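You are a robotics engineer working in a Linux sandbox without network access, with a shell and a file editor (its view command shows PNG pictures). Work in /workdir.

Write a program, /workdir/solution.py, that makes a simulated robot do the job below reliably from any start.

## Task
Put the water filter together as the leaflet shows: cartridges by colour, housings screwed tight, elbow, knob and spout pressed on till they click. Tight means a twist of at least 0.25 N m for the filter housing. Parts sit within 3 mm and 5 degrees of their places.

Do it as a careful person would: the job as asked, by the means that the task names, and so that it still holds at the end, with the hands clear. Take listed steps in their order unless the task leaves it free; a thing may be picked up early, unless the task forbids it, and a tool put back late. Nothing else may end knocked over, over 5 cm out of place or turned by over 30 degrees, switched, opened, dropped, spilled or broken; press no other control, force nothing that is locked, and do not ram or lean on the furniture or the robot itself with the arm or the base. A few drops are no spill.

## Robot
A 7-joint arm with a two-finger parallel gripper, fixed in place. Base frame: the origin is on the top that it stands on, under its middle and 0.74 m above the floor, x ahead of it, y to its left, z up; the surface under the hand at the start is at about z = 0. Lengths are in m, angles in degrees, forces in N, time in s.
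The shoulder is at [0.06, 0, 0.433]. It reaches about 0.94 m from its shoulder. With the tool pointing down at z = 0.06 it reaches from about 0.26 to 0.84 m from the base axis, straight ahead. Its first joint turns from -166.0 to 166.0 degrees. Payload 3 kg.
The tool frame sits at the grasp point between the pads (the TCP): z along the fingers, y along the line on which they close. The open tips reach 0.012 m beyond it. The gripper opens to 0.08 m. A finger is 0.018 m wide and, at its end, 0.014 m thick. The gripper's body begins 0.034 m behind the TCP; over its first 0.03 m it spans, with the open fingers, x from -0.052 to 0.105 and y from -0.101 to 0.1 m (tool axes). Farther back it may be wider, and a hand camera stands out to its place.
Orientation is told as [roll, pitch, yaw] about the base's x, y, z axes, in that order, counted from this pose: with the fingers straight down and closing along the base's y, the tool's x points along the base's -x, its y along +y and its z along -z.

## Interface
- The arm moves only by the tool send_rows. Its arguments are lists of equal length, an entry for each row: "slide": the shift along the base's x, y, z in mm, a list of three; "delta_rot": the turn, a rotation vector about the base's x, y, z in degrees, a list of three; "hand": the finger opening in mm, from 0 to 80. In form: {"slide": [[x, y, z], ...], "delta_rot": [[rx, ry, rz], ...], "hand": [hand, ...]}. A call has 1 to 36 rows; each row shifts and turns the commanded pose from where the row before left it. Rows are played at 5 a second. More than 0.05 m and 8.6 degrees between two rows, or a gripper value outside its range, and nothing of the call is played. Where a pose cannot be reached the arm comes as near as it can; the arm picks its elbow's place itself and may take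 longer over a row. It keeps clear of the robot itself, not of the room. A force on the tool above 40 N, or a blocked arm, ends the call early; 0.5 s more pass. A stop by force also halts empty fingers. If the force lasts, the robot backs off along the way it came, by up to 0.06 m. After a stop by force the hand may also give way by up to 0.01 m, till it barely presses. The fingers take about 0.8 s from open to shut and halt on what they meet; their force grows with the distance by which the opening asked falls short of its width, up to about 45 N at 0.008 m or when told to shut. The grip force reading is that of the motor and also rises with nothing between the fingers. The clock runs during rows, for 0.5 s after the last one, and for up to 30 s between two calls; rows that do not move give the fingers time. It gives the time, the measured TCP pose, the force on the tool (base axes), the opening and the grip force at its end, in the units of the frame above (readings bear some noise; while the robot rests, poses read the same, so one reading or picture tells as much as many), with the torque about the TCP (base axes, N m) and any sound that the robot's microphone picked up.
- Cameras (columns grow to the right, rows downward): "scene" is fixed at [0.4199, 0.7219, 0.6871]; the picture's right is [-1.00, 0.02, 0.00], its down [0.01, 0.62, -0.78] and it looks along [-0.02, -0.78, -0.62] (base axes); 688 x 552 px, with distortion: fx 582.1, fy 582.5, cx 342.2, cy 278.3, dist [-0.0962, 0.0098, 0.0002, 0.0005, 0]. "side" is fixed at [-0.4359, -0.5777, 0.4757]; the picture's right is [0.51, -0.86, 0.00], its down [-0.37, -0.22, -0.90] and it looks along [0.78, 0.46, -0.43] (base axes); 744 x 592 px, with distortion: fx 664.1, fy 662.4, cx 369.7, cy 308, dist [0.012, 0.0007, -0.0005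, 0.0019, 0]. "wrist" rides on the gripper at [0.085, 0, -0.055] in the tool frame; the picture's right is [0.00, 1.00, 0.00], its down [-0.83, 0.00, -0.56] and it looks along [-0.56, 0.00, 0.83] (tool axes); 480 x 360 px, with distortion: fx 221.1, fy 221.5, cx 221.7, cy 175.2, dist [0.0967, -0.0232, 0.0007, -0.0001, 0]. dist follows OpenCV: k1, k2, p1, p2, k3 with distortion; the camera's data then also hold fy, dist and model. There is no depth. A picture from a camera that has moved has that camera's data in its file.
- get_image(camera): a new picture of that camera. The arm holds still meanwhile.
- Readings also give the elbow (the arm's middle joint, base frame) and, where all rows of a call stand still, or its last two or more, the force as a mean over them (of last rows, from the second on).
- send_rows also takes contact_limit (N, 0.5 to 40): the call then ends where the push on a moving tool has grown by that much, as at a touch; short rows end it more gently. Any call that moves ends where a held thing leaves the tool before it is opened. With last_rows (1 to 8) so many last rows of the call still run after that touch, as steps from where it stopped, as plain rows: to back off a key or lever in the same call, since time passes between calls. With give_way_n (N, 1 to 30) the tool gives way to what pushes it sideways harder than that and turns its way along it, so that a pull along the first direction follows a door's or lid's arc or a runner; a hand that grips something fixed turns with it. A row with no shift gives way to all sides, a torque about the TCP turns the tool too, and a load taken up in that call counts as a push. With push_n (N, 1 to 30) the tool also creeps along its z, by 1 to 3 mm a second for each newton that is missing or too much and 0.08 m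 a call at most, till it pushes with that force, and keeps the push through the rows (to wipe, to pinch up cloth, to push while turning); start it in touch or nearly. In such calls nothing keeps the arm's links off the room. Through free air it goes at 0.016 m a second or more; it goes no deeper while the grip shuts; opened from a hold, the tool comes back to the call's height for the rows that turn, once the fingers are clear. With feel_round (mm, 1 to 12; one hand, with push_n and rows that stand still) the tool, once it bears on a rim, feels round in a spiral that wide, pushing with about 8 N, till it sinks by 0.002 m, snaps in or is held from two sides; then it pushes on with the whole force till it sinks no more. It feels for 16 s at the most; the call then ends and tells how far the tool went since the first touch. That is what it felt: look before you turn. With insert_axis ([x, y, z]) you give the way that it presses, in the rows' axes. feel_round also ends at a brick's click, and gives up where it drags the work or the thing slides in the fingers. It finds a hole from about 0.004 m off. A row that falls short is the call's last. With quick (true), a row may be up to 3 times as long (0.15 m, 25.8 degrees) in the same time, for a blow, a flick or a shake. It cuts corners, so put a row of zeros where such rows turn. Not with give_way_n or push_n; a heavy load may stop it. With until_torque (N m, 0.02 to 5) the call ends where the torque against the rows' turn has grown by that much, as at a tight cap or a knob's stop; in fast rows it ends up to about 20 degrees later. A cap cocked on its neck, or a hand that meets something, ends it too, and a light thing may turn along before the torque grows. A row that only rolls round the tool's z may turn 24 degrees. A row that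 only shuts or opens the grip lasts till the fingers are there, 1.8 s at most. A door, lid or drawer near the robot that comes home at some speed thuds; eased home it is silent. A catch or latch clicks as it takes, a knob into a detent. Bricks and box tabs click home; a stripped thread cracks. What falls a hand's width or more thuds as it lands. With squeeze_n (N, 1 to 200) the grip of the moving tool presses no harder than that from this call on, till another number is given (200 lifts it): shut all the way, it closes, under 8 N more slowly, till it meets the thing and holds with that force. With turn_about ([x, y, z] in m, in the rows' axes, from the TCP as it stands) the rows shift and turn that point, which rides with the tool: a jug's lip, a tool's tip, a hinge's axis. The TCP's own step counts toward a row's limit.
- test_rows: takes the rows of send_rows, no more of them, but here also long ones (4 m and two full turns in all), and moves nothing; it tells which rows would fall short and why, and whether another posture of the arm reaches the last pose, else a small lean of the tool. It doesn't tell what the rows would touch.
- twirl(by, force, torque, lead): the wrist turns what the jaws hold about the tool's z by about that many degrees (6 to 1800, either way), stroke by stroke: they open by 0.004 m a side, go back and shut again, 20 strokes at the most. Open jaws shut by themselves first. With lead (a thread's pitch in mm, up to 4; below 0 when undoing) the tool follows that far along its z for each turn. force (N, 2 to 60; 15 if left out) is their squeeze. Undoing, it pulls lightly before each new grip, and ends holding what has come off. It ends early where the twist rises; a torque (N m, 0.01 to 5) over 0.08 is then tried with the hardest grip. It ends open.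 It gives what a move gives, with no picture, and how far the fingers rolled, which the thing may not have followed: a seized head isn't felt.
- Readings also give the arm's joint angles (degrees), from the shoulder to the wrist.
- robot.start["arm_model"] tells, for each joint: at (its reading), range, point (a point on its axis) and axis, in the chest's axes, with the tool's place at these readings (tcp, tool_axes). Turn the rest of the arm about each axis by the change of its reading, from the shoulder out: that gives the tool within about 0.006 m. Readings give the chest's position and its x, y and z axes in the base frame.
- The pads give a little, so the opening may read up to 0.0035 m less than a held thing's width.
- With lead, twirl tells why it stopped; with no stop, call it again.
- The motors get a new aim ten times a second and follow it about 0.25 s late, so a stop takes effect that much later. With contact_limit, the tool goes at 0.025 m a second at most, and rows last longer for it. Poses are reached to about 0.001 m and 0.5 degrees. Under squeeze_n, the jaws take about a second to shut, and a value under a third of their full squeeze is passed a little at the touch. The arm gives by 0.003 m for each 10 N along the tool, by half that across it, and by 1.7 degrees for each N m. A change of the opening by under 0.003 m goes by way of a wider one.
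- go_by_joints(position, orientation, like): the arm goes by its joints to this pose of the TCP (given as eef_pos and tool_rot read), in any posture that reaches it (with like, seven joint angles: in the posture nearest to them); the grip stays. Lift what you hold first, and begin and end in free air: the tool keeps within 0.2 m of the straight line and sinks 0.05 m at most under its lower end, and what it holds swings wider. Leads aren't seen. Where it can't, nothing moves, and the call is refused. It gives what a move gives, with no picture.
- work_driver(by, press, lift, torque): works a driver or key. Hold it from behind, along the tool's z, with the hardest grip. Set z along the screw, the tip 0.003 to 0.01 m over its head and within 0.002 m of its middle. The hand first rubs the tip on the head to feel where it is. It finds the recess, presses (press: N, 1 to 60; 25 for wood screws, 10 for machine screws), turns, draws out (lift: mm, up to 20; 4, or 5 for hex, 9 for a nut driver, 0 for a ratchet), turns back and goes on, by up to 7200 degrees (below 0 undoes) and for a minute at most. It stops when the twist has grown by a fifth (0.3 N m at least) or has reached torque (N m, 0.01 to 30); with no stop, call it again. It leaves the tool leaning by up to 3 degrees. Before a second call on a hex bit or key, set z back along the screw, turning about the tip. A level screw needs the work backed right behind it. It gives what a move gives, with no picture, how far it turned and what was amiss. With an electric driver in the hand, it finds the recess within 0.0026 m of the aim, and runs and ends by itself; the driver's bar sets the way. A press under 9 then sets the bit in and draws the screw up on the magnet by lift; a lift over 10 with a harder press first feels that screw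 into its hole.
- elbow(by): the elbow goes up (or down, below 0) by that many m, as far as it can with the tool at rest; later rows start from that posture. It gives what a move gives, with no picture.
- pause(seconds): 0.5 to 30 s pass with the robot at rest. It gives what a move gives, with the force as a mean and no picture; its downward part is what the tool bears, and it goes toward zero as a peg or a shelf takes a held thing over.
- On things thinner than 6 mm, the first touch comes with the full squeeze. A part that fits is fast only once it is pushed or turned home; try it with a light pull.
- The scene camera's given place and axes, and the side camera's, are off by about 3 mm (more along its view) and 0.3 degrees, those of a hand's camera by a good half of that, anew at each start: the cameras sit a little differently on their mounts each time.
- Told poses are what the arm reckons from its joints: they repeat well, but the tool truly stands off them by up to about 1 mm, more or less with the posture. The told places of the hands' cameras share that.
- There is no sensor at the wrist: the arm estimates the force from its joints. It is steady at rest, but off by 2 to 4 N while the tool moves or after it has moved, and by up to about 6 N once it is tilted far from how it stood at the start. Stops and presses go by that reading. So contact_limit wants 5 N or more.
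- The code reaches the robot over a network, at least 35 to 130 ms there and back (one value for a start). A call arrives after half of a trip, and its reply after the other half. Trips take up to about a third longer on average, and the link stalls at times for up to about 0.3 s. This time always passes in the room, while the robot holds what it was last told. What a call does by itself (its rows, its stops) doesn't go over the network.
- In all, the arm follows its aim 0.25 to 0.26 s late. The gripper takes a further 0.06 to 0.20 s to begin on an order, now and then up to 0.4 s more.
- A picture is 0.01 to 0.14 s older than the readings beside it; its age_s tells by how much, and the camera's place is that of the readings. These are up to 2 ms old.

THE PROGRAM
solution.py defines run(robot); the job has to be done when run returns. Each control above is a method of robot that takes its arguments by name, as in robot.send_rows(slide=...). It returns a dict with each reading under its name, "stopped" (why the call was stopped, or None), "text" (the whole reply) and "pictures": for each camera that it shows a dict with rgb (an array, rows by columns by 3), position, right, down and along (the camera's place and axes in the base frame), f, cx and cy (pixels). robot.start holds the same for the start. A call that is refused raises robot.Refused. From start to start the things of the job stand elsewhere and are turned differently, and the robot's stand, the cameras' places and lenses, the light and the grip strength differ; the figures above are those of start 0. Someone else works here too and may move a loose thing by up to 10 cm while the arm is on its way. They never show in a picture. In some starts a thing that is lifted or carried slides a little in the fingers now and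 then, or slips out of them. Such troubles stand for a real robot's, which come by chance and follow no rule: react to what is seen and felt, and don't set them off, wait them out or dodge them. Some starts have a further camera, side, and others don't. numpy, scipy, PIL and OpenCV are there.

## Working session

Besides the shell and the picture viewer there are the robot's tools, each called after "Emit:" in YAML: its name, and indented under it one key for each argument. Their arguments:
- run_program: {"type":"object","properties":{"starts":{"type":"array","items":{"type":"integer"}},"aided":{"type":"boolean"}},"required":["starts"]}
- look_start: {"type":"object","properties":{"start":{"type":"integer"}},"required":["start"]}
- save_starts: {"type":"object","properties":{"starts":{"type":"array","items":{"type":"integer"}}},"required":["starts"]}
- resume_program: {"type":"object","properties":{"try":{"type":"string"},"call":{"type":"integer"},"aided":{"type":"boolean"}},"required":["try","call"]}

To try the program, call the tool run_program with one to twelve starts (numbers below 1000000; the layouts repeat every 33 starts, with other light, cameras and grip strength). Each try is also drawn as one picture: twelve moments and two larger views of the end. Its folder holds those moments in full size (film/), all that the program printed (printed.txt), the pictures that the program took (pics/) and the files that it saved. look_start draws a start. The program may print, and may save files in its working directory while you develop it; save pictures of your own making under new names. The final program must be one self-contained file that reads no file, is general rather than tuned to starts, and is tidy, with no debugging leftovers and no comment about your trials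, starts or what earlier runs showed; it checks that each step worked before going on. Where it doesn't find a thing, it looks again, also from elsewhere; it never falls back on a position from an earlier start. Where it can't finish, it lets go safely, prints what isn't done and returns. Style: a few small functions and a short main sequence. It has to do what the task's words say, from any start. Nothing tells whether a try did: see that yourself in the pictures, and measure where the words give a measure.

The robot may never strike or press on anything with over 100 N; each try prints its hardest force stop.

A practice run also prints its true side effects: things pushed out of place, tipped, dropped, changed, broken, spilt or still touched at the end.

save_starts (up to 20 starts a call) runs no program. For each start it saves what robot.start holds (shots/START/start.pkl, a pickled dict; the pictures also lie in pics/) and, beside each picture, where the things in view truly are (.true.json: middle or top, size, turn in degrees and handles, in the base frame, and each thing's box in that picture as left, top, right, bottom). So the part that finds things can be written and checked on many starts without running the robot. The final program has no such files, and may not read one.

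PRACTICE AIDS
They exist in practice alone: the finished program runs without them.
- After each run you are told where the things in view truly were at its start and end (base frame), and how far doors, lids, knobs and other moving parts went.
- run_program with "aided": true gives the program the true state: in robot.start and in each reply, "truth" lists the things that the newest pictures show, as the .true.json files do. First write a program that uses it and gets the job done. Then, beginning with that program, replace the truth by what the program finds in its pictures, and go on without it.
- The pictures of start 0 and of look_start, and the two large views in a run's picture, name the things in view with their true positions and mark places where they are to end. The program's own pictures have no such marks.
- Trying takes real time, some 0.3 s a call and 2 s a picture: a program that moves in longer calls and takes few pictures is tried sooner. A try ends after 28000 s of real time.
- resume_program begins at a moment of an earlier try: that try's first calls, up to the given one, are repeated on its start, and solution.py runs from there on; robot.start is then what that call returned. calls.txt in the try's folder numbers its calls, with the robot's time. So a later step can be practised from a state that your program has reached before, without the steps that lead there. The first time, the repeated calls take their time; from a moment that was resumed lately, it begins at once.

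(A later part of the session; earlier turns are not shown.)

Emit:
run_program:
  starts: [147,154,155,151,120,111,104,119,108,152,148,153]
  aided: true

```text
start 147: the program ran to its end; ended at 1823 s after 1301 calls; force stops 0; side effects: filter knob is still touched; picture: runs/028_start147/film.png
truly, at the start (base frame, m): filter base middle [0.363, -0.008, 0.032], turned 118.0 degrees; housing seal middle [0.154, -0.136, 0.018], turned -133.0 degrees; white sediment cartridge middle [0.554, 0.121, 0.048], turned 81.0 degrees; cartridge stopper middle [0.326, -0.451, 0.012], turned 39.0 degrees; housing seal middle [0.219, -0.198, 0.018], turned -133.0 degrees; black carbon cartridge middle [0.669, 0.009, 0.048], turned -72.0 degrees; cartridge stopper middle [0.38, -0.236, 0.012], turned 93.0 degrees; housing seal middle [0.284, -0.26, 0.018], turned -133.0 degrees; orange ceramic cartridge middle [0.465, 0.186, 0.048], turned -105.0 degrees; cartridge stopper middle [0.288, -0.142, 0.012], turned 95.0 degrees; inlet screen middle [0.127, -0.269, 0.022], turned -157.0 degrees; filter housing middle [0.505, 0.342, 0.065], turned -61.0 degrees; filter housing middle [0.68, 0.183, 0.065], turned -114.0 degrees; filter housing middle [0.766, -0.063, 0.065], turned -180.0 degrees; swan neck spout middle [0.233, -0.336, 0.102], turned 137.0 degrees; flow knob middle [0.107, -0.417, 0.01], turned 27.0 degrees
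truly, at the end (base frame, m): filter base middle [0.422, -0.026, 0.032], turned 81.0 degrees; housing seal middle [0.154, -0.136, 0.018], turned -133.0 degrees; white sediment cartridge middle [0.575, 0.123, 0.048], turned 80.0 degrees; cartridge stopper middle [0.326, -0.451, 0.012], turned 39.0 degrees; housing seal middle [0.219, -0.198, 0.018], turned -133.0 degrees; black carbon cartridge middle [0.669, 0.009, 0.048], turned -72.0 degrees; cartridge stopper middle [0.38, -0.236, 0.012], turned 93.0 degrees; housing seal middle [0.284, -0.26, 0.018], turned -133.0 degrees; orange ceramic cartridge middle [0.465, 0.2, 0.048], turned -97.0 degrees; cartridge stopper middle [0.288, -0.142, 0.012], turned 95.0 degrees; inlet screen middle [0.386, -0.172, 0.052], turned -122.0 degrees; filter housing middle [0.505, 0.342, 0.065], turned -61.0 degrees; filter housing middle [0.68, 0.183, 0.065], turned -114.0 degrees; filter housing middle [0.766, -0.063, 0.065], turned -180.0 degrees; inlet elbow middle [0.377, -0.17, 0.063], turned 82.0 degrees; swan neck spout middle [0.233, -0.336, 0.102], turned 136.0 degrees
Attempt 1: the knob can't be turned the right way up.
Attempt 2: the knob can't be turned the right way up.
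Attempt 3: the knob can't be turned the right way up.
Attempt 4: the base is not where it was.
Attempt 5: the base is not where it was.
Attempt 6: the knob does not go in.
Attempt 7: the knob does not go in.
crash Trouble('too many attempts have failed')

start 154: the program ran to its end; ended at 688 s after 444 calls; force stops 0; side effects: none; picture: runs/028_start154/film.png
truly, at the start (base frame, m): filter base middle [0.306, 0.103, 0.032], turned 93.0 degrees; housing seal middle [0.225, -0.152, 0.018], turned -90.0 degrees; white sediment cartridge middle [0.346, 0.325, 0.048], turned -101.0 degrees; cartridge stopper middle [0.309, -0.376, 0.012], turned 7.0 degrees; housing seal middle [0.315, -0.152, 0.018], turned -90.0 degrees; black carbon cartridge middle [0.435, 0.352, 0.048], turned 2.0 degrees; cartridge stopper middle [0.489, -0.162, 0.012], turned 146.0 degrees; housing seal middle [0.405, -0.152, 0.018], turned -90.0 degrees; orange ceramic cartridge middle [0.16, 0.309, 0.048], turned -5.0 degrees; cartridge stopper middle [0.458, 0.037, 0.012], turned 130.0 degrees; inlet screen middle [0.472, -0.308, 0.014], turned -135.0 degrees; filter housing middle [0.174, 0.441, 0.065], turned -2.0 degrees; filter housing middle [0.3, 0.415, 0.065], turned -9.0 degrees; filter housing middle [0.426, 0.471, 0.065], turned -147.0 degrees; inlet elbow middle [0.253, -0.283, 0.026], turned -179.0 degrees; swan neck spout middle [0.42, -0.242, 0.102], turned 180.0 degrees
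truly, at the end (base frame, m): filter base middle [0.413, 0.093, 0.032], turned 93.0 degrees; housing seal middle [0.225, -0.152, 0.018], turned -90.0 degrees; white sediment cartridge middle [0.346, 0.325, 0.048], turned -101.0 degrees; cartridge stopper middle [0.309, -0.376, 0.012], turned 7.0 degrees; housing seal middle [0.315, -0.152, 0.018], turned -90.0 degrees; black carbon cartridge middle [0.435, 0.352, 0.048], turned 2.0 degrees; cartridge stopper middle [0.489, -0.162, 0.012], turned 146.0 degrees; housing seal middle [0.405, -0.152, 0.018], turned -90.0 degrees; orange ceramic cartridge middle [0.16, 0.309, 0.048], turned -5.0 degrees; cartridge stopper middle [0.379, -0.359, 0.012], turned 24.0 degrees; inlet screen middle [0.407, -0.057, 0.052], turned -138.0 degrees; filter housing middle [0.174, 0.441, 0.065], turned -2.0 degrees; filter housing middle [0.3, 0.415, 0.065], turned -9.0 degrees; filter housing middle [0.426, 0.471, 0.065], turned -147.0 degrees; inlet elbow middle [0.398, -0.058, 0.063], turned 93.0 degrees; swan neck spout middle [0.42, 0.244, 0.123], turned 93.0 degrees
done

start 155: the program ran to its end; ended at 756 s after 492 calls; force stops 0; side effects: none; picture: runs/028_start155/film.png
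truly, at the start (base frame, m): filter base middle [0.291, -0.024, 0.032], turned -140.0 degrees; housing seal middle [0.081, -0.159, 0.018], turned -137.0 degrees; white sediment cartridge middle [0.47, 0.108, 0.048], turned 153.0 degrees; cartridge stopper middle [0.348, -0.232, 0.012], turned 69.0 degrees; housing seal middle [0.142, -0.225, 0.018], turned -137.0 degrees; black carbon cartridge middle [0.643, 0.029, 0.048], turned 137.0 degrees; cartridge stopper middle [0.086, -0.472, 0.012], turned 56.0 degrees; housing seal middle [0.204, -0.291, 0.018], turned -137.0 degrees; orange ceramic cartridge middle [0.328, 0.206, 0.048], turned -168.0 degrees; cartridge stopper middle [0.442, -0.083, 0.012], turned -34.0 degrees; inlet screen middle [0.415, -0.195, 0.014], turned -159.0 degrees; filter housing middle [0.474, 0.237, 0.065], turned -15.0 degrees; filter housing middle [0.575, 0.194, 0.065], turned -108.0 degrees; filter housing middle [0.753, 0.141, 0.065], turned -112.0 degrees; inlet elbow middle [-0.128, -0.272, 0.018], turned 81.0 degrees; swan neck spout middle [0.148, -0.363, 0.102], turned 133.0 degrees
truly, at the end (base frame, m): filter base middle [0.441, -0.017, 0.032], turned -134.0 degrees; housing seal middle [0.081, -0.159, 0.018], turned -137.0 degrees; white sediment cartridge middle [-0.021, -0.401, 0.048], turned 92.0 degrees; cartridge stopper middle [0.348, -0.232, 0.012], turned 69.0 degrees; housing seal middle [0.142, -0.225, 0.018], turned -137.0 degrees; black carbon cartridge middle [0.643, 0.029, 0.048], turned 137.0 degrees; cartridge stopper middle [0.086, -0.472, 0.012], turned 56.0 degrees; housing seal middle [0.204, -0.291, 0.018], turned -137.0 degrees; orange ceramic cartridge middle [0.328, 0.206, 0.048], turned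 -168.0 degrees; cartridge stopper middle [0.259, 0.12, 0.012], turned -6.0 degrees; inlet screen middle [0.555, 0.081, 0.052], turned -38.0 degrees; filter housing middle [0.474, 0.237, 0.065], turned -15.0 degrees; filter housing middle [0.575, 0.194, 0.065], turned -108.0 degrees; filter housing middle [0.753, 0.141, 0.065], turned -112.0 degrees; inlet elbow middle [0.561, 0.076, 0.063], turned -134.0 degrees; swan neck spout middle [0.326, -0.115, 0.123], turned -133.0 degrees
done

start 151: the program ran to its end; ended at 576 s after 390 calls; force stops 1, the hardest at 40 N; side effects: none; picture: runs/028_start151/film.png
truly, at the start (base frame, m): filter base middle [0.322, -0.091, 0.032], turned -140.0 degrees; housing seal middle [0.089, -0.203, 0.018], turned -140.0 degrees; white sediment cartridge middle [0.512, 0.07, 0.048], turned -48.0 degrees; cartridge stopper middle [0.109, -0.536, 0.012], turned 108.0 degrees; housing seal middle [0.147, -0.272, 0.018], turned -140.0 degrees; black carbon cartridge middle [0.545, -0.037, 0.048], turned 136.0 degrees; cartridge stopper middle [0.391, -0.522, 0.012], turned 80.0 degrees; housing seal middle [0.205, -0.34, 0.018], turned -140.0 degrees; orange ceramic cartridge middle [0.315, 0.089, 0.048], turned 140.0 degrees; cartridge stopper middle [0.262, -0.411, 0.012], turned -120.0 degrees; inlet screen middle [0.126, -0.354, 0.022], turned 134.0 degrees; filter housing middle [0.42, 0.155, 0.065], turned -63.0 degrees; filter housing middle [0.589, 0.1, 0.065], turned -18.0 degrees; filter housing middle [0.673, 0.031, 0.065], turned 93.0 degrees; inlet elbow middle [-0.069, -0.355, 0.018], turned 64.0 degrees; swan neck spout middle [0.146, -0.41, 0.102], turned 130.0 degrees
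truly, at the end (base frame, m): filter base middle [0.369, -0.127, 0.032], turned -122.0 degrees; housing seal middle [0.089, -0.203, 0.018], turned -140.0 degrees; white sediment cartridge middle [0.512, 0.07, 0.048], turned -48.0 degrees; cartridge stopper middle [0.109, -0.536, 0.012], turned 108.0 degrees; housing seal middle [0.147, -0.272, 0.018], turned -140.0 degrees; black carbon cartridge middle [0.545, -0.037, 0.048], turned 136.0 degrees; cartridge stopper middle [0.391, -0.522, 0.012], turned 80.0 degrees; housing seal middle [0.205, -0.34, 0.018], turned -140.0 degrees; orange ceramic cartridge middle [0.315, 0.089, 0.048], turned 140.0 degrees; cartridge stopper middle [0.262, -0.411, 0.012], turned -120.0 degrees; inlet screen middle [0.458, -0.006, 0.052], turned -2.0 degrees; filter housing middle [0.42, 0.155, 0.065], turned -63.0 degrees; filter housing middle [0.589, 0.1, 0.065], turned -18.0 degrees; filter housing middle [0.673, 0.031, 0.065], turned 93.0 degrees; inlet elbow middle [0.466, -0.01, 0.063], turned -122.0 degrees; swan neck spout middle [0.279, -0.246, 0.123], turned -123.0 degrees
done

start 120: the program ran to its end; ended at 479 s after 295 calls; force stops 0; side effects: none; picture: runs/028_start120/film.png
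truly, at the start (base frame, m): filter base middle [0.244, 0.15, 0.032], turned -92.0 degrees; housing seal middle [0.175, -0.102, 0.018], turned -90.0 degrees; white sediment cartridge middle [0.228, 0.4, 0.048], turned 175.0 degrees; cartridge stopper middle [0.054, -0.196, 0.012], turned 161.0 degrees; housing seal middle [0.265, -0.102, 0.018], turned -90.0 degrees; black carbon cartridge middle [0.309, 0.392, 0.048], turned 109.0 degrees; cartridge stopper middle [0.359, 0.157, 0.012], turned 25.0 degrees; housing seal middle [0.355, -0.102, 0.018], turned -90.0 degrees; orange ceramic cartridge middle [0.069, 0.284, 0.048], turned -86.0 degrees; cartridge stopper middle [0.323, -0.325, 0.012], turned 87.0 degrees; inlet screen middle [0.537, -0.177, 0.014], turned 103.0 degrees; filter housing middle [0.084, 0.441, 0.065], turned -120.0 degrees; filter housing middle [0.232, 0.496, 0.065], turned -159.0 degrees; filter housing middle [0.335, 0.489, 0.065], turned -57.0 degrees; inlet elbow middle [0.242, -0.315, 0.018], turned 44.0 degrees; swan neck spout middle [0.37, -0.192, 0.102], turned 180.0 degrees
truly, at the end (base frame, m): filter base middle [0.22, 0.315, 0.032], turned -46.0 degrees; housing seal middle [0.175, -0.102, 0.018], turned -90.0 degrees; white sediment cartridge middle [0.48, -0.101, 0.048], turned -162.0 degrees; cartridge stopper middle [0.054, -0.196, 0.012], turned 161.0 degrees; housing seal middle [0.265, -0.102, 0.018], turned -90.0 degrees; black carbon cartridge middle [0.309, 0.392, 0.048], turned 109.0 degrees; cartridge stopper middle [0.359, 0.157, 0.012], turned 25.0 degrees; housing seal middle [0.355, -0.102, 0.018], turned -90.0 degrees; orange ceramic cartridge middle [0.069, 0.284, 0.048], turned -86.0 degrees;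 cartridge stopper middle [0.323, -0.325, 0.012], turned 87.0 degrees; inlet screen middle [0.126, 0.431, 0.052], turned 92.0 degrees; filter housing middle [0.48, -0.239, 0.065], turned -42.0 degrees; filter housing middle [0.232, 0.496, 0.065], turned -159.0 degrees; filter housing middle [0.335, 0.489, 0.065], turned -57.0 degrees; inlet elbow middle [0.242, -0.315, 0.018], turned 44.0 degrees; swan neck spout middle [0.37, -0.192, 0.102], turned 180.0 degrees
crash Trouble('the grip missed the screen')

start 111: the program ran to its end; ended at 335 s after 208 calls; force stops 0; side effects: none; picture: runs/028_start111/film.png
truly, at the start (base frame, m): filter base middle [0.143, 0.275, 0.032], turned -44.0 degrees; housing seal middle [0.275, 0.071, 0.018], turned -47.0 degrees; white sediment cartridge middle [-0.034, 0.447, 0.048], turned 59.0 degrees; cartridge stopper middle [0.439, 0.119, 0.02], turned -19.0 degrees; housing seal middle [0.341, 0.133, 0.018], turned -47.0 degrees; black carbon cartridge middle [0.174, 0.44, 0.048], turned -12.0 degrees; cartridge stopper middle [0.547, 0.27, 0.012], turned -136.0 degrees; housing seal middle [0.407, 0.194, 0.018], turned -47.0 degrees; orange ceramic cartridge middle [-0.012, 0.255, 0.048], turned 164.0 degrees; cartridge stopper middle [0.341, 0.288, 0.012], turned -55.0 degrees; inlet screen middle [0.564, 0.152, 0.014], turned -169.0 degrees; filter housing middle [-0.131, 0.323, 0.065], turned 72.0 degrees; filter housing middle [0.038, 0.543, 0.065], turned -32.0 degrees; filter housing middle [0.07, 0.695, 0.065], turned -28.0 degrees; inlet elbow middle [0.204, -0.115, 0.018], turned -100.0 degrees; swan neck spout middle [0.48, 0.139, 0.102], turned -137.0 degrees
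truly, at the end (base frame, m): filter base middle [0.134, 0.329, 0.032], turned -3.0 degrees; housing seal middle [0.275, 0.071, 0.018], turned -47.0 degrees; white sediment cartridge middle [-0.034, 0.447, 0.048], turned 59.0 degrees; cartridge stopper middle [0.439, 0.119, 0.02], turned -19.0 degrees; housing seal middle [0.341, 0.133, 0.018], turned -47.0 degrees; black carbon cartridge middle [0.174, 0.44, 0.048], turned -12.0 degrees; cartridge stopper middle [0.547, 0.27, 0.012], turned -136.0 degrees; housing seal middle [0.407, 0.194, 0.018], turned -47.0 degrees; orange ceramic cartridge middle [-0.012, 0.255, 0.048], turned 164.0 degrees; cartridge stopper middle [0.341, 0.288, 0.012], turned -55.0 degrees; inlet screen middle [-0.016, 0.35, 0.052], turned -40.0 degrees; filter housing middle [-0.131, 0.323, 0.065], turned 72.0 degrees; filter housing middle [0.038, 0.543, 0.065], turned -32.0 degrees; filter housing middle [0.07, 0.695, 0.065], turned -28.0 degrees; inlet elbow middle [0.204, -0.115, 0.018], turned -100.0 degrees; swan neck spout middle [0.48, 0.139, 0.102], turned -137.0 degrees
crash Trouble('the grip missed the screen')

start 104: the program ran to its end; ended at 737 s after 473 calls; force stops 0; side effects: none; picture: runs/028_start104/film.png
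truly, at the start (base frame, m): filter base middle [0.23, 0.346, 0.032], turned -91.0 degrees; housing seal middle [0.175, 0.098, 0.018], turned -90.0 degrees; white sediment cartridge middle [0.418, 0.548, 0.048], turned 66.0 degrees; cartridge stopper middle [0.118, 0.405, 0.012], turned 130.0 degrees; housing seal middle [0.265, 0.098, 0.018], turned -90.0 degrees; black carbon cartridge middle [0.374, 0.447, 0.048], turned 161.0 degrees; cartridge stopper middle [0.369, 0.272, 0.012], turned 29.0 degrees; housing seal middle [0.355, 0.098, 0.018], turned -90.0 degrees; orange ceramic cartridge middle [0.005, 0.415, 0.048], turned -165.0 degrees; cartridge stopper middle [0.423, 0.212, 0.012], turned 81.0 degrees; inlet screen middle [0.459, 0.0, 0.014], turned 142.0 degrees; filter housing middle [0.102, 0.697, 0.065], turned 66.0 degrees; filter housing middle [0.253, 0.699, 0.065], turned -111.0 degrees; filter housing middle [0.389, 0.643, 0.065], turned -19.0 degrees; inlet elbow middle [0.213, -0.054, 0.026], turned -92.0 degrees; swan neck spout middle [0.37, 0.008, 0.102], turned 180.0 degrees
truly, at the end (base frame, m): filter base middle [0.245, 0.375, 0.032], turned -84.0 degrees; housing seal middle [0.175, 0.098, 0.018], turned -90.0 degrees; white sediment cartridge middle [0.418, 0.548, 0.048], turned 66.0 degrees; cartridge stopper middle [0.118, 0.405, 0.012], turned 130.0 degrees; housing seal middle [0.265, 0.098, 0.018], turned -90.0 degrees; black carbon cartridge middle [0.374, 0.447, 0.048], turned 161.0 degrees; cartridge stopper middle [0.369, 0.272, 0.012], turned 29.0 degrees; housing seal middle [0.355, 0.098, 0.018], turned -90.0 degrees; orange ceramic cartridge middle [0.005, 0.415, 0.048], turned -165.0 degrees; cartridge stopper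 middle [0.423, 0.212, 0.012], turned 81.0 degrees; inlet screen middle [0.24, 0.526, 0.052], turned -147.0 degrees; filter housing middle [0.102, 0.697, 0.065], turned 66.0 degrees; filter housing middle [0.253, 0.699, 0.065], turned -111.0 degrees; filter housing middle [0.389, 0.643, 0.065], turned -19.0 degrees; inlet elbow middle [0.25, 0.527, 0.063], turned -84.0 degrees; swan neck spout middle [0.248, 0.225, 0.123], turned -83.0 degrees
Attempt 1: there is no free way for the arm.
done

start 119: the program ran to its end; ended at 1399 s after 771 calls; force stops 0; side effects: filter elbow is still touched; picture: runs/028_start119/film.png
truly, at the start (base frame, m): filter base middle [0.232, 0.139, 0.032], turned 106.0 degrees; housing seal middle [0.157, -0.15, 0.018], turned -86.0 degrees; white sediment cartridge middle [0.422, 0.38, 0.048], turned 154.0 degrees; cartridge stopper middle [0.462, -0.127, 0.012], turned -136.0 degrees; housing seal middle [0.246, -0.144, 0.018], turned -86.0 degrees; black carbon cartridge middle [0.426, 0.279, 0.048], turned -21.0 degrees; cartridge stopper middle [0.29, -0.375, 0.012], turned -133.0 degrees; housing seal middle [0.336, -0.138, 0.018], turned -86.0 degrees; orange ceramic cartridge middle [0.132, 0.369, 0.048], turned 6.0 degrees; cartridge stopper middle [0.457, 0.078, 0.012], turned -24.0 degrees; inlet screen middle [0.452, -0.315, 0.014], turned -95.0 degrees; filter housing middle [0.182, 0.468, 0.065], turned 79.0 degrees; filter housing middle [0.298, 0.484, 0.065], turned 160.0 degrees; filter housing middle [0.5, 0.437, 0.065], turned 8.0 degrees; inlet elbow middle [0.221, -0.283, 0.026], turned -176.0 degrees; swan neck spout middle [0.357, -0.227, 0.102], turned -176.0 degrees
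truly, at the end (base frame, m): filter base middle [0.326, 0.245, 0.032], turned 129.0 degrees; housing seal middle [0.157, -0.15, 0.018], turned -86.0 degrees; white sediment cartridge middle [0.422, 0.38, 0.048], turned 154.0 degrees; cartridge stopper middle [0.462, -0.127, 0.012], turned -136.0 degrees; housing seal middle [0.246, -0.144, 0.018], turned -86.0 degrees; black carbon cartridge middle [0.426, 0.279, 0.048], turned -21.0 degrees; cartridge stopper middle [0.29, -0.375, 0.012], turned -133.0 degrees; housing seal middle [0.336, -0.138, 0.018], turned -86.0 degrees; orange ceramic cartridge middle [0.132, 0.369, 0.048], turned 6.0 degrees; cartridge stopper middle [0.457, 0.078, 0.012], turned -24.0 degrees; inlet screen middle [0.411, 0.121, 0.052], turned -52.0 degrees; filter housing middle [0.182, 0.468, 0.065], turned 79.0 degrees; filter housing middle [0.298, 0.484, 0.065], turned 160.0 degrees; filter housing middle [0.5, 0.437, 0.065], turned 8.0 degrees; inlet elbow middle [0.352, 0.782, 0.208], turned -159.0 degrees; swan neck spout middle [0.357, -0.227, 0.102], turned -176.0 degrees
Attempt 1: the arm was stopped: the held thing left the tool; the commanded pose is now the measured one.
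Attempt 2: there is no way to grip the elbow.
Attempt 3: there is no way to grip the elbow.
Attempt 4: the grip missed the elbow.
Attempt 5: the grip missed the elbow.
Attempt 6: no elbow was found.
Attempt 7: there is no way to grip the elbow.
crash Trouble('too many attempts have failed')

start 108: the program ran to its end; ended at 793 s after 513 calls; force stops 0; side effects: none; picture: runs/028_start108/film.png
truly, at the start (base frame, m): filter base middle [0.212, 0.162, 0.032], turned -84.0 degrees; housing seal middle [0.174, -0.089, 0.018], turned -87.0 degrees; white sediment cartridge middle [0.334, 0.319, 0.048], turned 82.0 degrees; cartridge stopper middle [0.246, -0.218, 0.02], turned -125.0 degrees; housing seal middle [0.264, -0.085, 0.018], turned -87.0 degrees; black carbon cartridge middle [0.361, 0.241, 0.048], turned -147.0 degrees; cartridge stopper middle [0.305, -0.193, 0.02], turned -115.0 degrees; housing seal middle [0.354, -0.081, 0.018], turned -87.0 degrees; orange ceramic cartridge middle [0.171, 0.401, 0.048], turned 57.0 degrees; cartridge stopper middle [0.371, -0.317, 0.012], turned 37.0 degrees; inlet screen middle [0.282, -0.308, 0.014], turned -10.0 degrees; filter housing middle [0.037, 0.476, 0.065], turned 136.0 degrees; filter housing middle [0.186, 0.497, 0.065], turned -124.0 degrees; filter housing middle [0.407, 0.495, 0.065], turned 138.0 degrees; inlet elbow middle [0.172, -0.29, 0.014], turned -151.0 degrees; swan neck spout middle [0.374, -0.17, 0.102], turned -177.0 degrees
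truly, at the end (base frame, m): filter base middle [0.34, 0.251, 0.032], turned -84.0 degrees; housing seal middle [0.174, -0.089, 0.018], turned -87.0 degrees; white sediment cartridge middle [0.299, 0.52, 0.048], turned 91.0 degrees; cartridge stopper middle [0.246, -0.218, 0.02], turned -125.0 degrees; housing seal middle [0.264, -0.085, 0.018], turned -87.0 degrees; black carbon cartridge middle [0.039, 0.339, 0.048], turned -66.0 degrees; cartridge stopper middle [0.306, -0.193, 0.02], turned -115.0 degrees; housing seal middle [0.354, -0.081, 0.018], turned -87.0 degrees; orange ceramic cartridge middle [0.171, 0.401, 0.048], turned 57.0 degrees; cartridge stopper middle [0.371, -0.317, 0.012], turned 37.0 degrees; inlet screen middle [0.337, 0.402, 0.052], turned -134.0 degrees; filter housing middle [0.037, 0.476, 0.065], turned 136.0 degrees; filter housing middle [0.186, 0.497, 0.065], turned -124.0 degrees; filter housing middle [0.407, 0.495, 0.065], turned 138.0 degrees; inlet elbow middle [0.345, 0.403, 0.063], turned -83.0 degrees; swan neck spout middle [0.34, 0.1, 0.123], turned -84.0 degrees
done

start 152: the program ran to its end; ended at 595 s after 385 calls; force stops 0; side effects: none; picture: runs/028_start152/film.png
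truly, at the start (base frame, m): filter base middle [0.232, 0.139, 0.032], turned 106.0 degrees; housing seal middle [0.157, -0.15, 0.018], turned -86.0 degrees; white sediment cartridge middle [0.422, 0.38, 0.048], turned 154.0 degrees; cartridge stopper middle [0.462, -0.127, 0.012], turned -136.0 degrees; housing seal middle [0.246, -0.144, 0.018], turned -86.0 degrees; black carbon cartridge middle [0.426, 0.28, 0.048], turned -21.0 degrees; cartridge stopper middle [0.29, -0.375, 0.012], turned -133.0 degrees; housing seal middle [0.336, -0.138, 0.018], turned -86.0 degrees; orange ceramic cartridge middle [0.132, 0.369, 0.048], turned 6.0 degrees; cartridge stopper middle [0.457, 0.079, 0.012], turned -24.0 degrees; inlet screen middle [0.452, -0.315, 0.014], turned -95.0 degrees; filter housing middle [0.181, 0.468, 0.065], turned 79.0 degrees; filter housing middle [0.298, 0.484, 0.065], turned 160.0 degrees; filter housing middle [0.5, 0.437, 0.065], turned 8.0 degrees; inlet elbow middle [0.221, -0.283, 0.026], turned -176.0 degrees; swan neck spout middle [0.357, -0.227, 0.102], turned -176.0 degrees
truly, at the end (base frame, m): filter base middle [0.326, 0.245, 0.032], turned 129.0 degrees; housing seal middle [0.157, -0.15, 0.018], turned -86.0 degrees; white sediment cartridge middle [0.422, 0.38, 0.048], turned 154.0 degrees; cartridge stopper middle [0.462, -0.127, 0.012], turned -136.0 degrees; housing seal middle [0.246, -0.144, 0.018], turned -86.0 degrees; black carbon cartridge middle [0.426, 0.28, 0.048], turned -21.0 degrees; cartridge stopper middle [0.29, -0.375, 0.012], turned -133.0 degrees; housing seal middle [0.336, -0.137, 0.018], turned -86.0 degrees; orange ceramic cartridge middle [0.132, 0.369, 0.048], turned 6.0 degrees; cartridge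 stopper middle [0.457, 0.079, 0.012], turned -24.0 degrees; inlet screen middle [0.411, 0.12, 0.052], turned -48.0 degrees; filter housing middle [0.181, 0.468, 0.065], turned 79.0 degrees; filter housing middle [0.298, 0.484, 0.065], turned 160.0 degrees; filter housing middle [0.5, 0.437, 0.065], turned 8.0 degrees; inlet elbow middle [0.404, 0.115, 0.063], turned 129.0 degrees; swan neck spout middle [0.243, 0.371, 0.123], turned 129.0 degrees
done

start 148: the program ran to its end; ended at 899 s after 571 calls; force stops 0; side effects: none; picture: runs/028_start148/film.png
truly, at the start (base frame, m): filter base middle [0.289, 0.265, 0.032], turned 3.0 degrees; housing seal middle [0.23, -0.046, 0.018], turned -82.0 degrees; white sediment cartridge middle [0.424, 0.447, 0.048], turned 130.0 degrees; cartridge stopper middle [0.269, -0.276, 0.012], turned 71.0 degrees; housing seal middle [0.319, -0.034, 0.018], turned -82.0 degrees; black carbon cartridge middle [0.352, 0.395, 0.048], turned 37.0 degrees; cartridge stopper middle [0.34, 0.124, 0.012], turned -149.0 degrees; housing seal middle [0.408, -0.022, 0.018], turned -82.0 degrees; orange ceramic cartridge middle [0.11, 0.45, 0.048], turned 43.0 degrees; cartridge stopper middle [0.509, -0.175, 0.012], turned 165.0 degrees; inlet screen middle [0.27, -0.153, 0.017], turned 145.0 degrees; filter housing middle [0.24, 0.48, 0.065], turned -65.0 degrees; filter housing middle [0.249, 0.588, 0.065], turned -102.0 degrees; filter housing middle [0.338, 0.551, 0.065], turned 107.0 degrees; swan neck spout middle [0.435, -0.11, 0.102], turned -172.0 degrees; flow knob middle [0.321, -0.162, 0.018], turned 60.0 degrees
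truly, at the end (base frame, m): filter base middle [0.271, 0.295, 0.032], turned -12.0 degrees; housing seal middle [0.23, -0.046, 0.018], turned -82.0 degrees; white sediment cartridge middle [0.424, 0.447, 0.048], turned 130.0 degrees; cartridge stopper middle [0.269, -0.276, 0.012], turned 71.0 degrees; housing seal middle [0.319, -0.034, 0.018], turned -82.0 degrees; black carbon cartridge middle [0.352, 0.395, 0.048], turned 37.0 degrees; cartridge stopper middle [0.34, 0.124, 0.012], turned -149.0 degrees; housing seal middle [0.408, -0.022, 0.018], turned -82.0 degrees; orange ceramic cartridge middle [0.11, 0.45, 0.048], turned 43.0 degrees; cartridge stopper middle [0.509, -0.175, 0.012], turned 165.0 degrees; inlet screen middle [0.127, 0.337, 0.052], turned 68.0 degrees; filter housing middle [0.24, 0.48, 0.065], turned -65.0 degrees; filter housing middle [0.249, 0.588, 0.065], turned -102.0 degrees; filter housing middle [0.338, 0.551, 0.065], turned 107.0 degrees; inlet elbow middle [0.129, 0.346, 0.063], turned -13.0 degrees; swan neck spout middle [0.416, 0.249, 0.123], turned -11.0 degrees
Attempt 1: the spout has come off again.
Attempt 2: something is in the fingers' way.
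done

start 153: the program ran to its end; ended at 1081 s after 643 calls; force stops 1, the hardest at 40 N; side effects: none; picture: runs/028_start153/film.png
truly, at the start (base frame, m): filter base middle [0.244, 0.15, 0.032], turned -92.0 degrees; housing seal middle [0.175, -0.102, 0.018], turned -90.0 degrees; white sediment cartridge middle [0.228, 0.4, 0.048], turned 175.0 degrees; cartridge stopper middle [0.054, -0.196, 0.012], turned 161.0 degrees; housing seal middle [0.265, -0.102, 0.018], turned -90.0 degrees; black carbon cartridge middle [0.309, 0.392, 0.048], turned 109.0 degrees; cartridge stopper middle [0.359, 0.157, 0.012], turned 25.0 degrees; housing seal middle [0.355, -0.102, 0.018], turned -90.0 degrees; orange ceramic cartridge middle [0.069, 0.284, 0.048], turned -86.0 degrees; cartridge stopper middle [0.323, -0.325, 0.012], turned 87.0 degrees; inlet screen middle [0.537, -0.177, 0.014], turned 103.0 degrees; filter housing middle [0.084, 0.441, 0.065], turned -120.0 degrees; filter housing middle [0.232, 0.496, 0.065], turned -159.0 degrees; filter housing middle [0.335, 0.489, 0.065], turned -57.0 degrees; inlet elbow middle [0.242, -0.315, 0.018], turned 44.0 degrees; swan neck spout middle [0.37, -0.192, 0.102], turned 180.0 degrees
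truly, at the end (base frame, m): filter base middle [0.223, 0.314, 0.032], turned -47.0 degrees; housing seal middle [0.175, -0.102, 0.018], turned -90.0 degrees; white sediment cartridge middle [0.48, -0.101, 0.048], turned -169.0 degrees; cartridge stopper middle [0.054, -0.196, 0.012], turned 161.0 degrees; housing seal middle [0.265, -0.102, 0.018], turned -90.0 degrees; black carbon cartridge middle [0.309, 0.392, 0.048], turned 109.0 degrees; cartridge stopper middle [0.359, 0.157, 0.012], turned 25.0 degrees; housing seal middle [0.355, -0.102, 0.018], turned -90.0 degrees; orange ceramic cartridge middle [0.069, 0.284, 0.048], turned -86.0 degrees; cartridge stopper middle [0.323, -0.325, 0.012], turned 87.0 degrees; inlet screen middle [0.13, 0.432, 0.052], turned 113.0 degrees; filter housing middle [0.48, -0.239, 0.065], turned -57.0 degrees; filter housing middle [0.232, 0.496, 0.065], turned -159.0 degrees; filter housing middle [0.335, 0.489, 0.065], turned -57.0 degrees; inlet elbow middle [0.137, 0.439, 0.063], turned -47.0 degrees; swan neck spout middle [0.314, 0.194, 0.123], turned -47.0 degrees
Attempt 1: the hand was stopped: stopped in row 9: the held thing left the tool; the commanded pose is now the measured one.
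done
```

```bash
cd /workdir; ls; ls runs | tail -30; wc -l src/*; cat dev/mk.py
```

```text
dev
pics
runs
shots
solution.py
src
src_backup_0140
src_backup_0320
src_backup_0445
src_backup_2206
start0
tmp
026_start141
026_start142
026_start143
026_start144
026_start145
026_start146
027_start147
027_start148
027_start149
027_start150
027_start151
027_start152
027_start153
027_start154
027_start155
027_start156
027_start157
027_start158
028_start104
028_start108
028_start111
028_start119
028_start120
028_start147
028_start148
028_start151
028_start152
028_start153
028_start154
028_start155
  199 src/a_geometry.py
  131 src/b_parts.py
  143 src/c_vision.py
  189 src/d_finding.py
  149 src/e_reach.py
   76 src/f_arm.py
  111 src/g_cell.py
  141 src/h_survey.py
  239 src/i_handling.py
  295 src/j_job.py
 1673 total
"""builds /workdir/solution.py: mk.py [dev BODYFILE | final]"""
import sys,glob
src=''.join(open(f).read() for f in sorted(glob.glob('/workdir/src/?_*.py')))
if sys.argv[1]=='final': open('/workdir/solution.py','w').write(src)
else:
    body=open(sys.argv[2]).read() if len(sys.argv)>2 else 'S.run(R)'
    open('/workdir/solution.py','w').write(open('/workdir/dev/rec.py').read()+f'''
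SRC={src!r}
def run(robot):
    S=load(SRC); R,st=wrap(S,robot)
    try: exec({body!r},dict(S.__dict__,S=S,R=R,st=st,robot=robot,pickle=pickle))
    except Exception as e: st.log(traceback.format_exc()); print('crash',repr(e)[:100])
    st.log('real time %.0f cpu %.0f'%(time.time()-st.t0,time.process_time()))
''')
```

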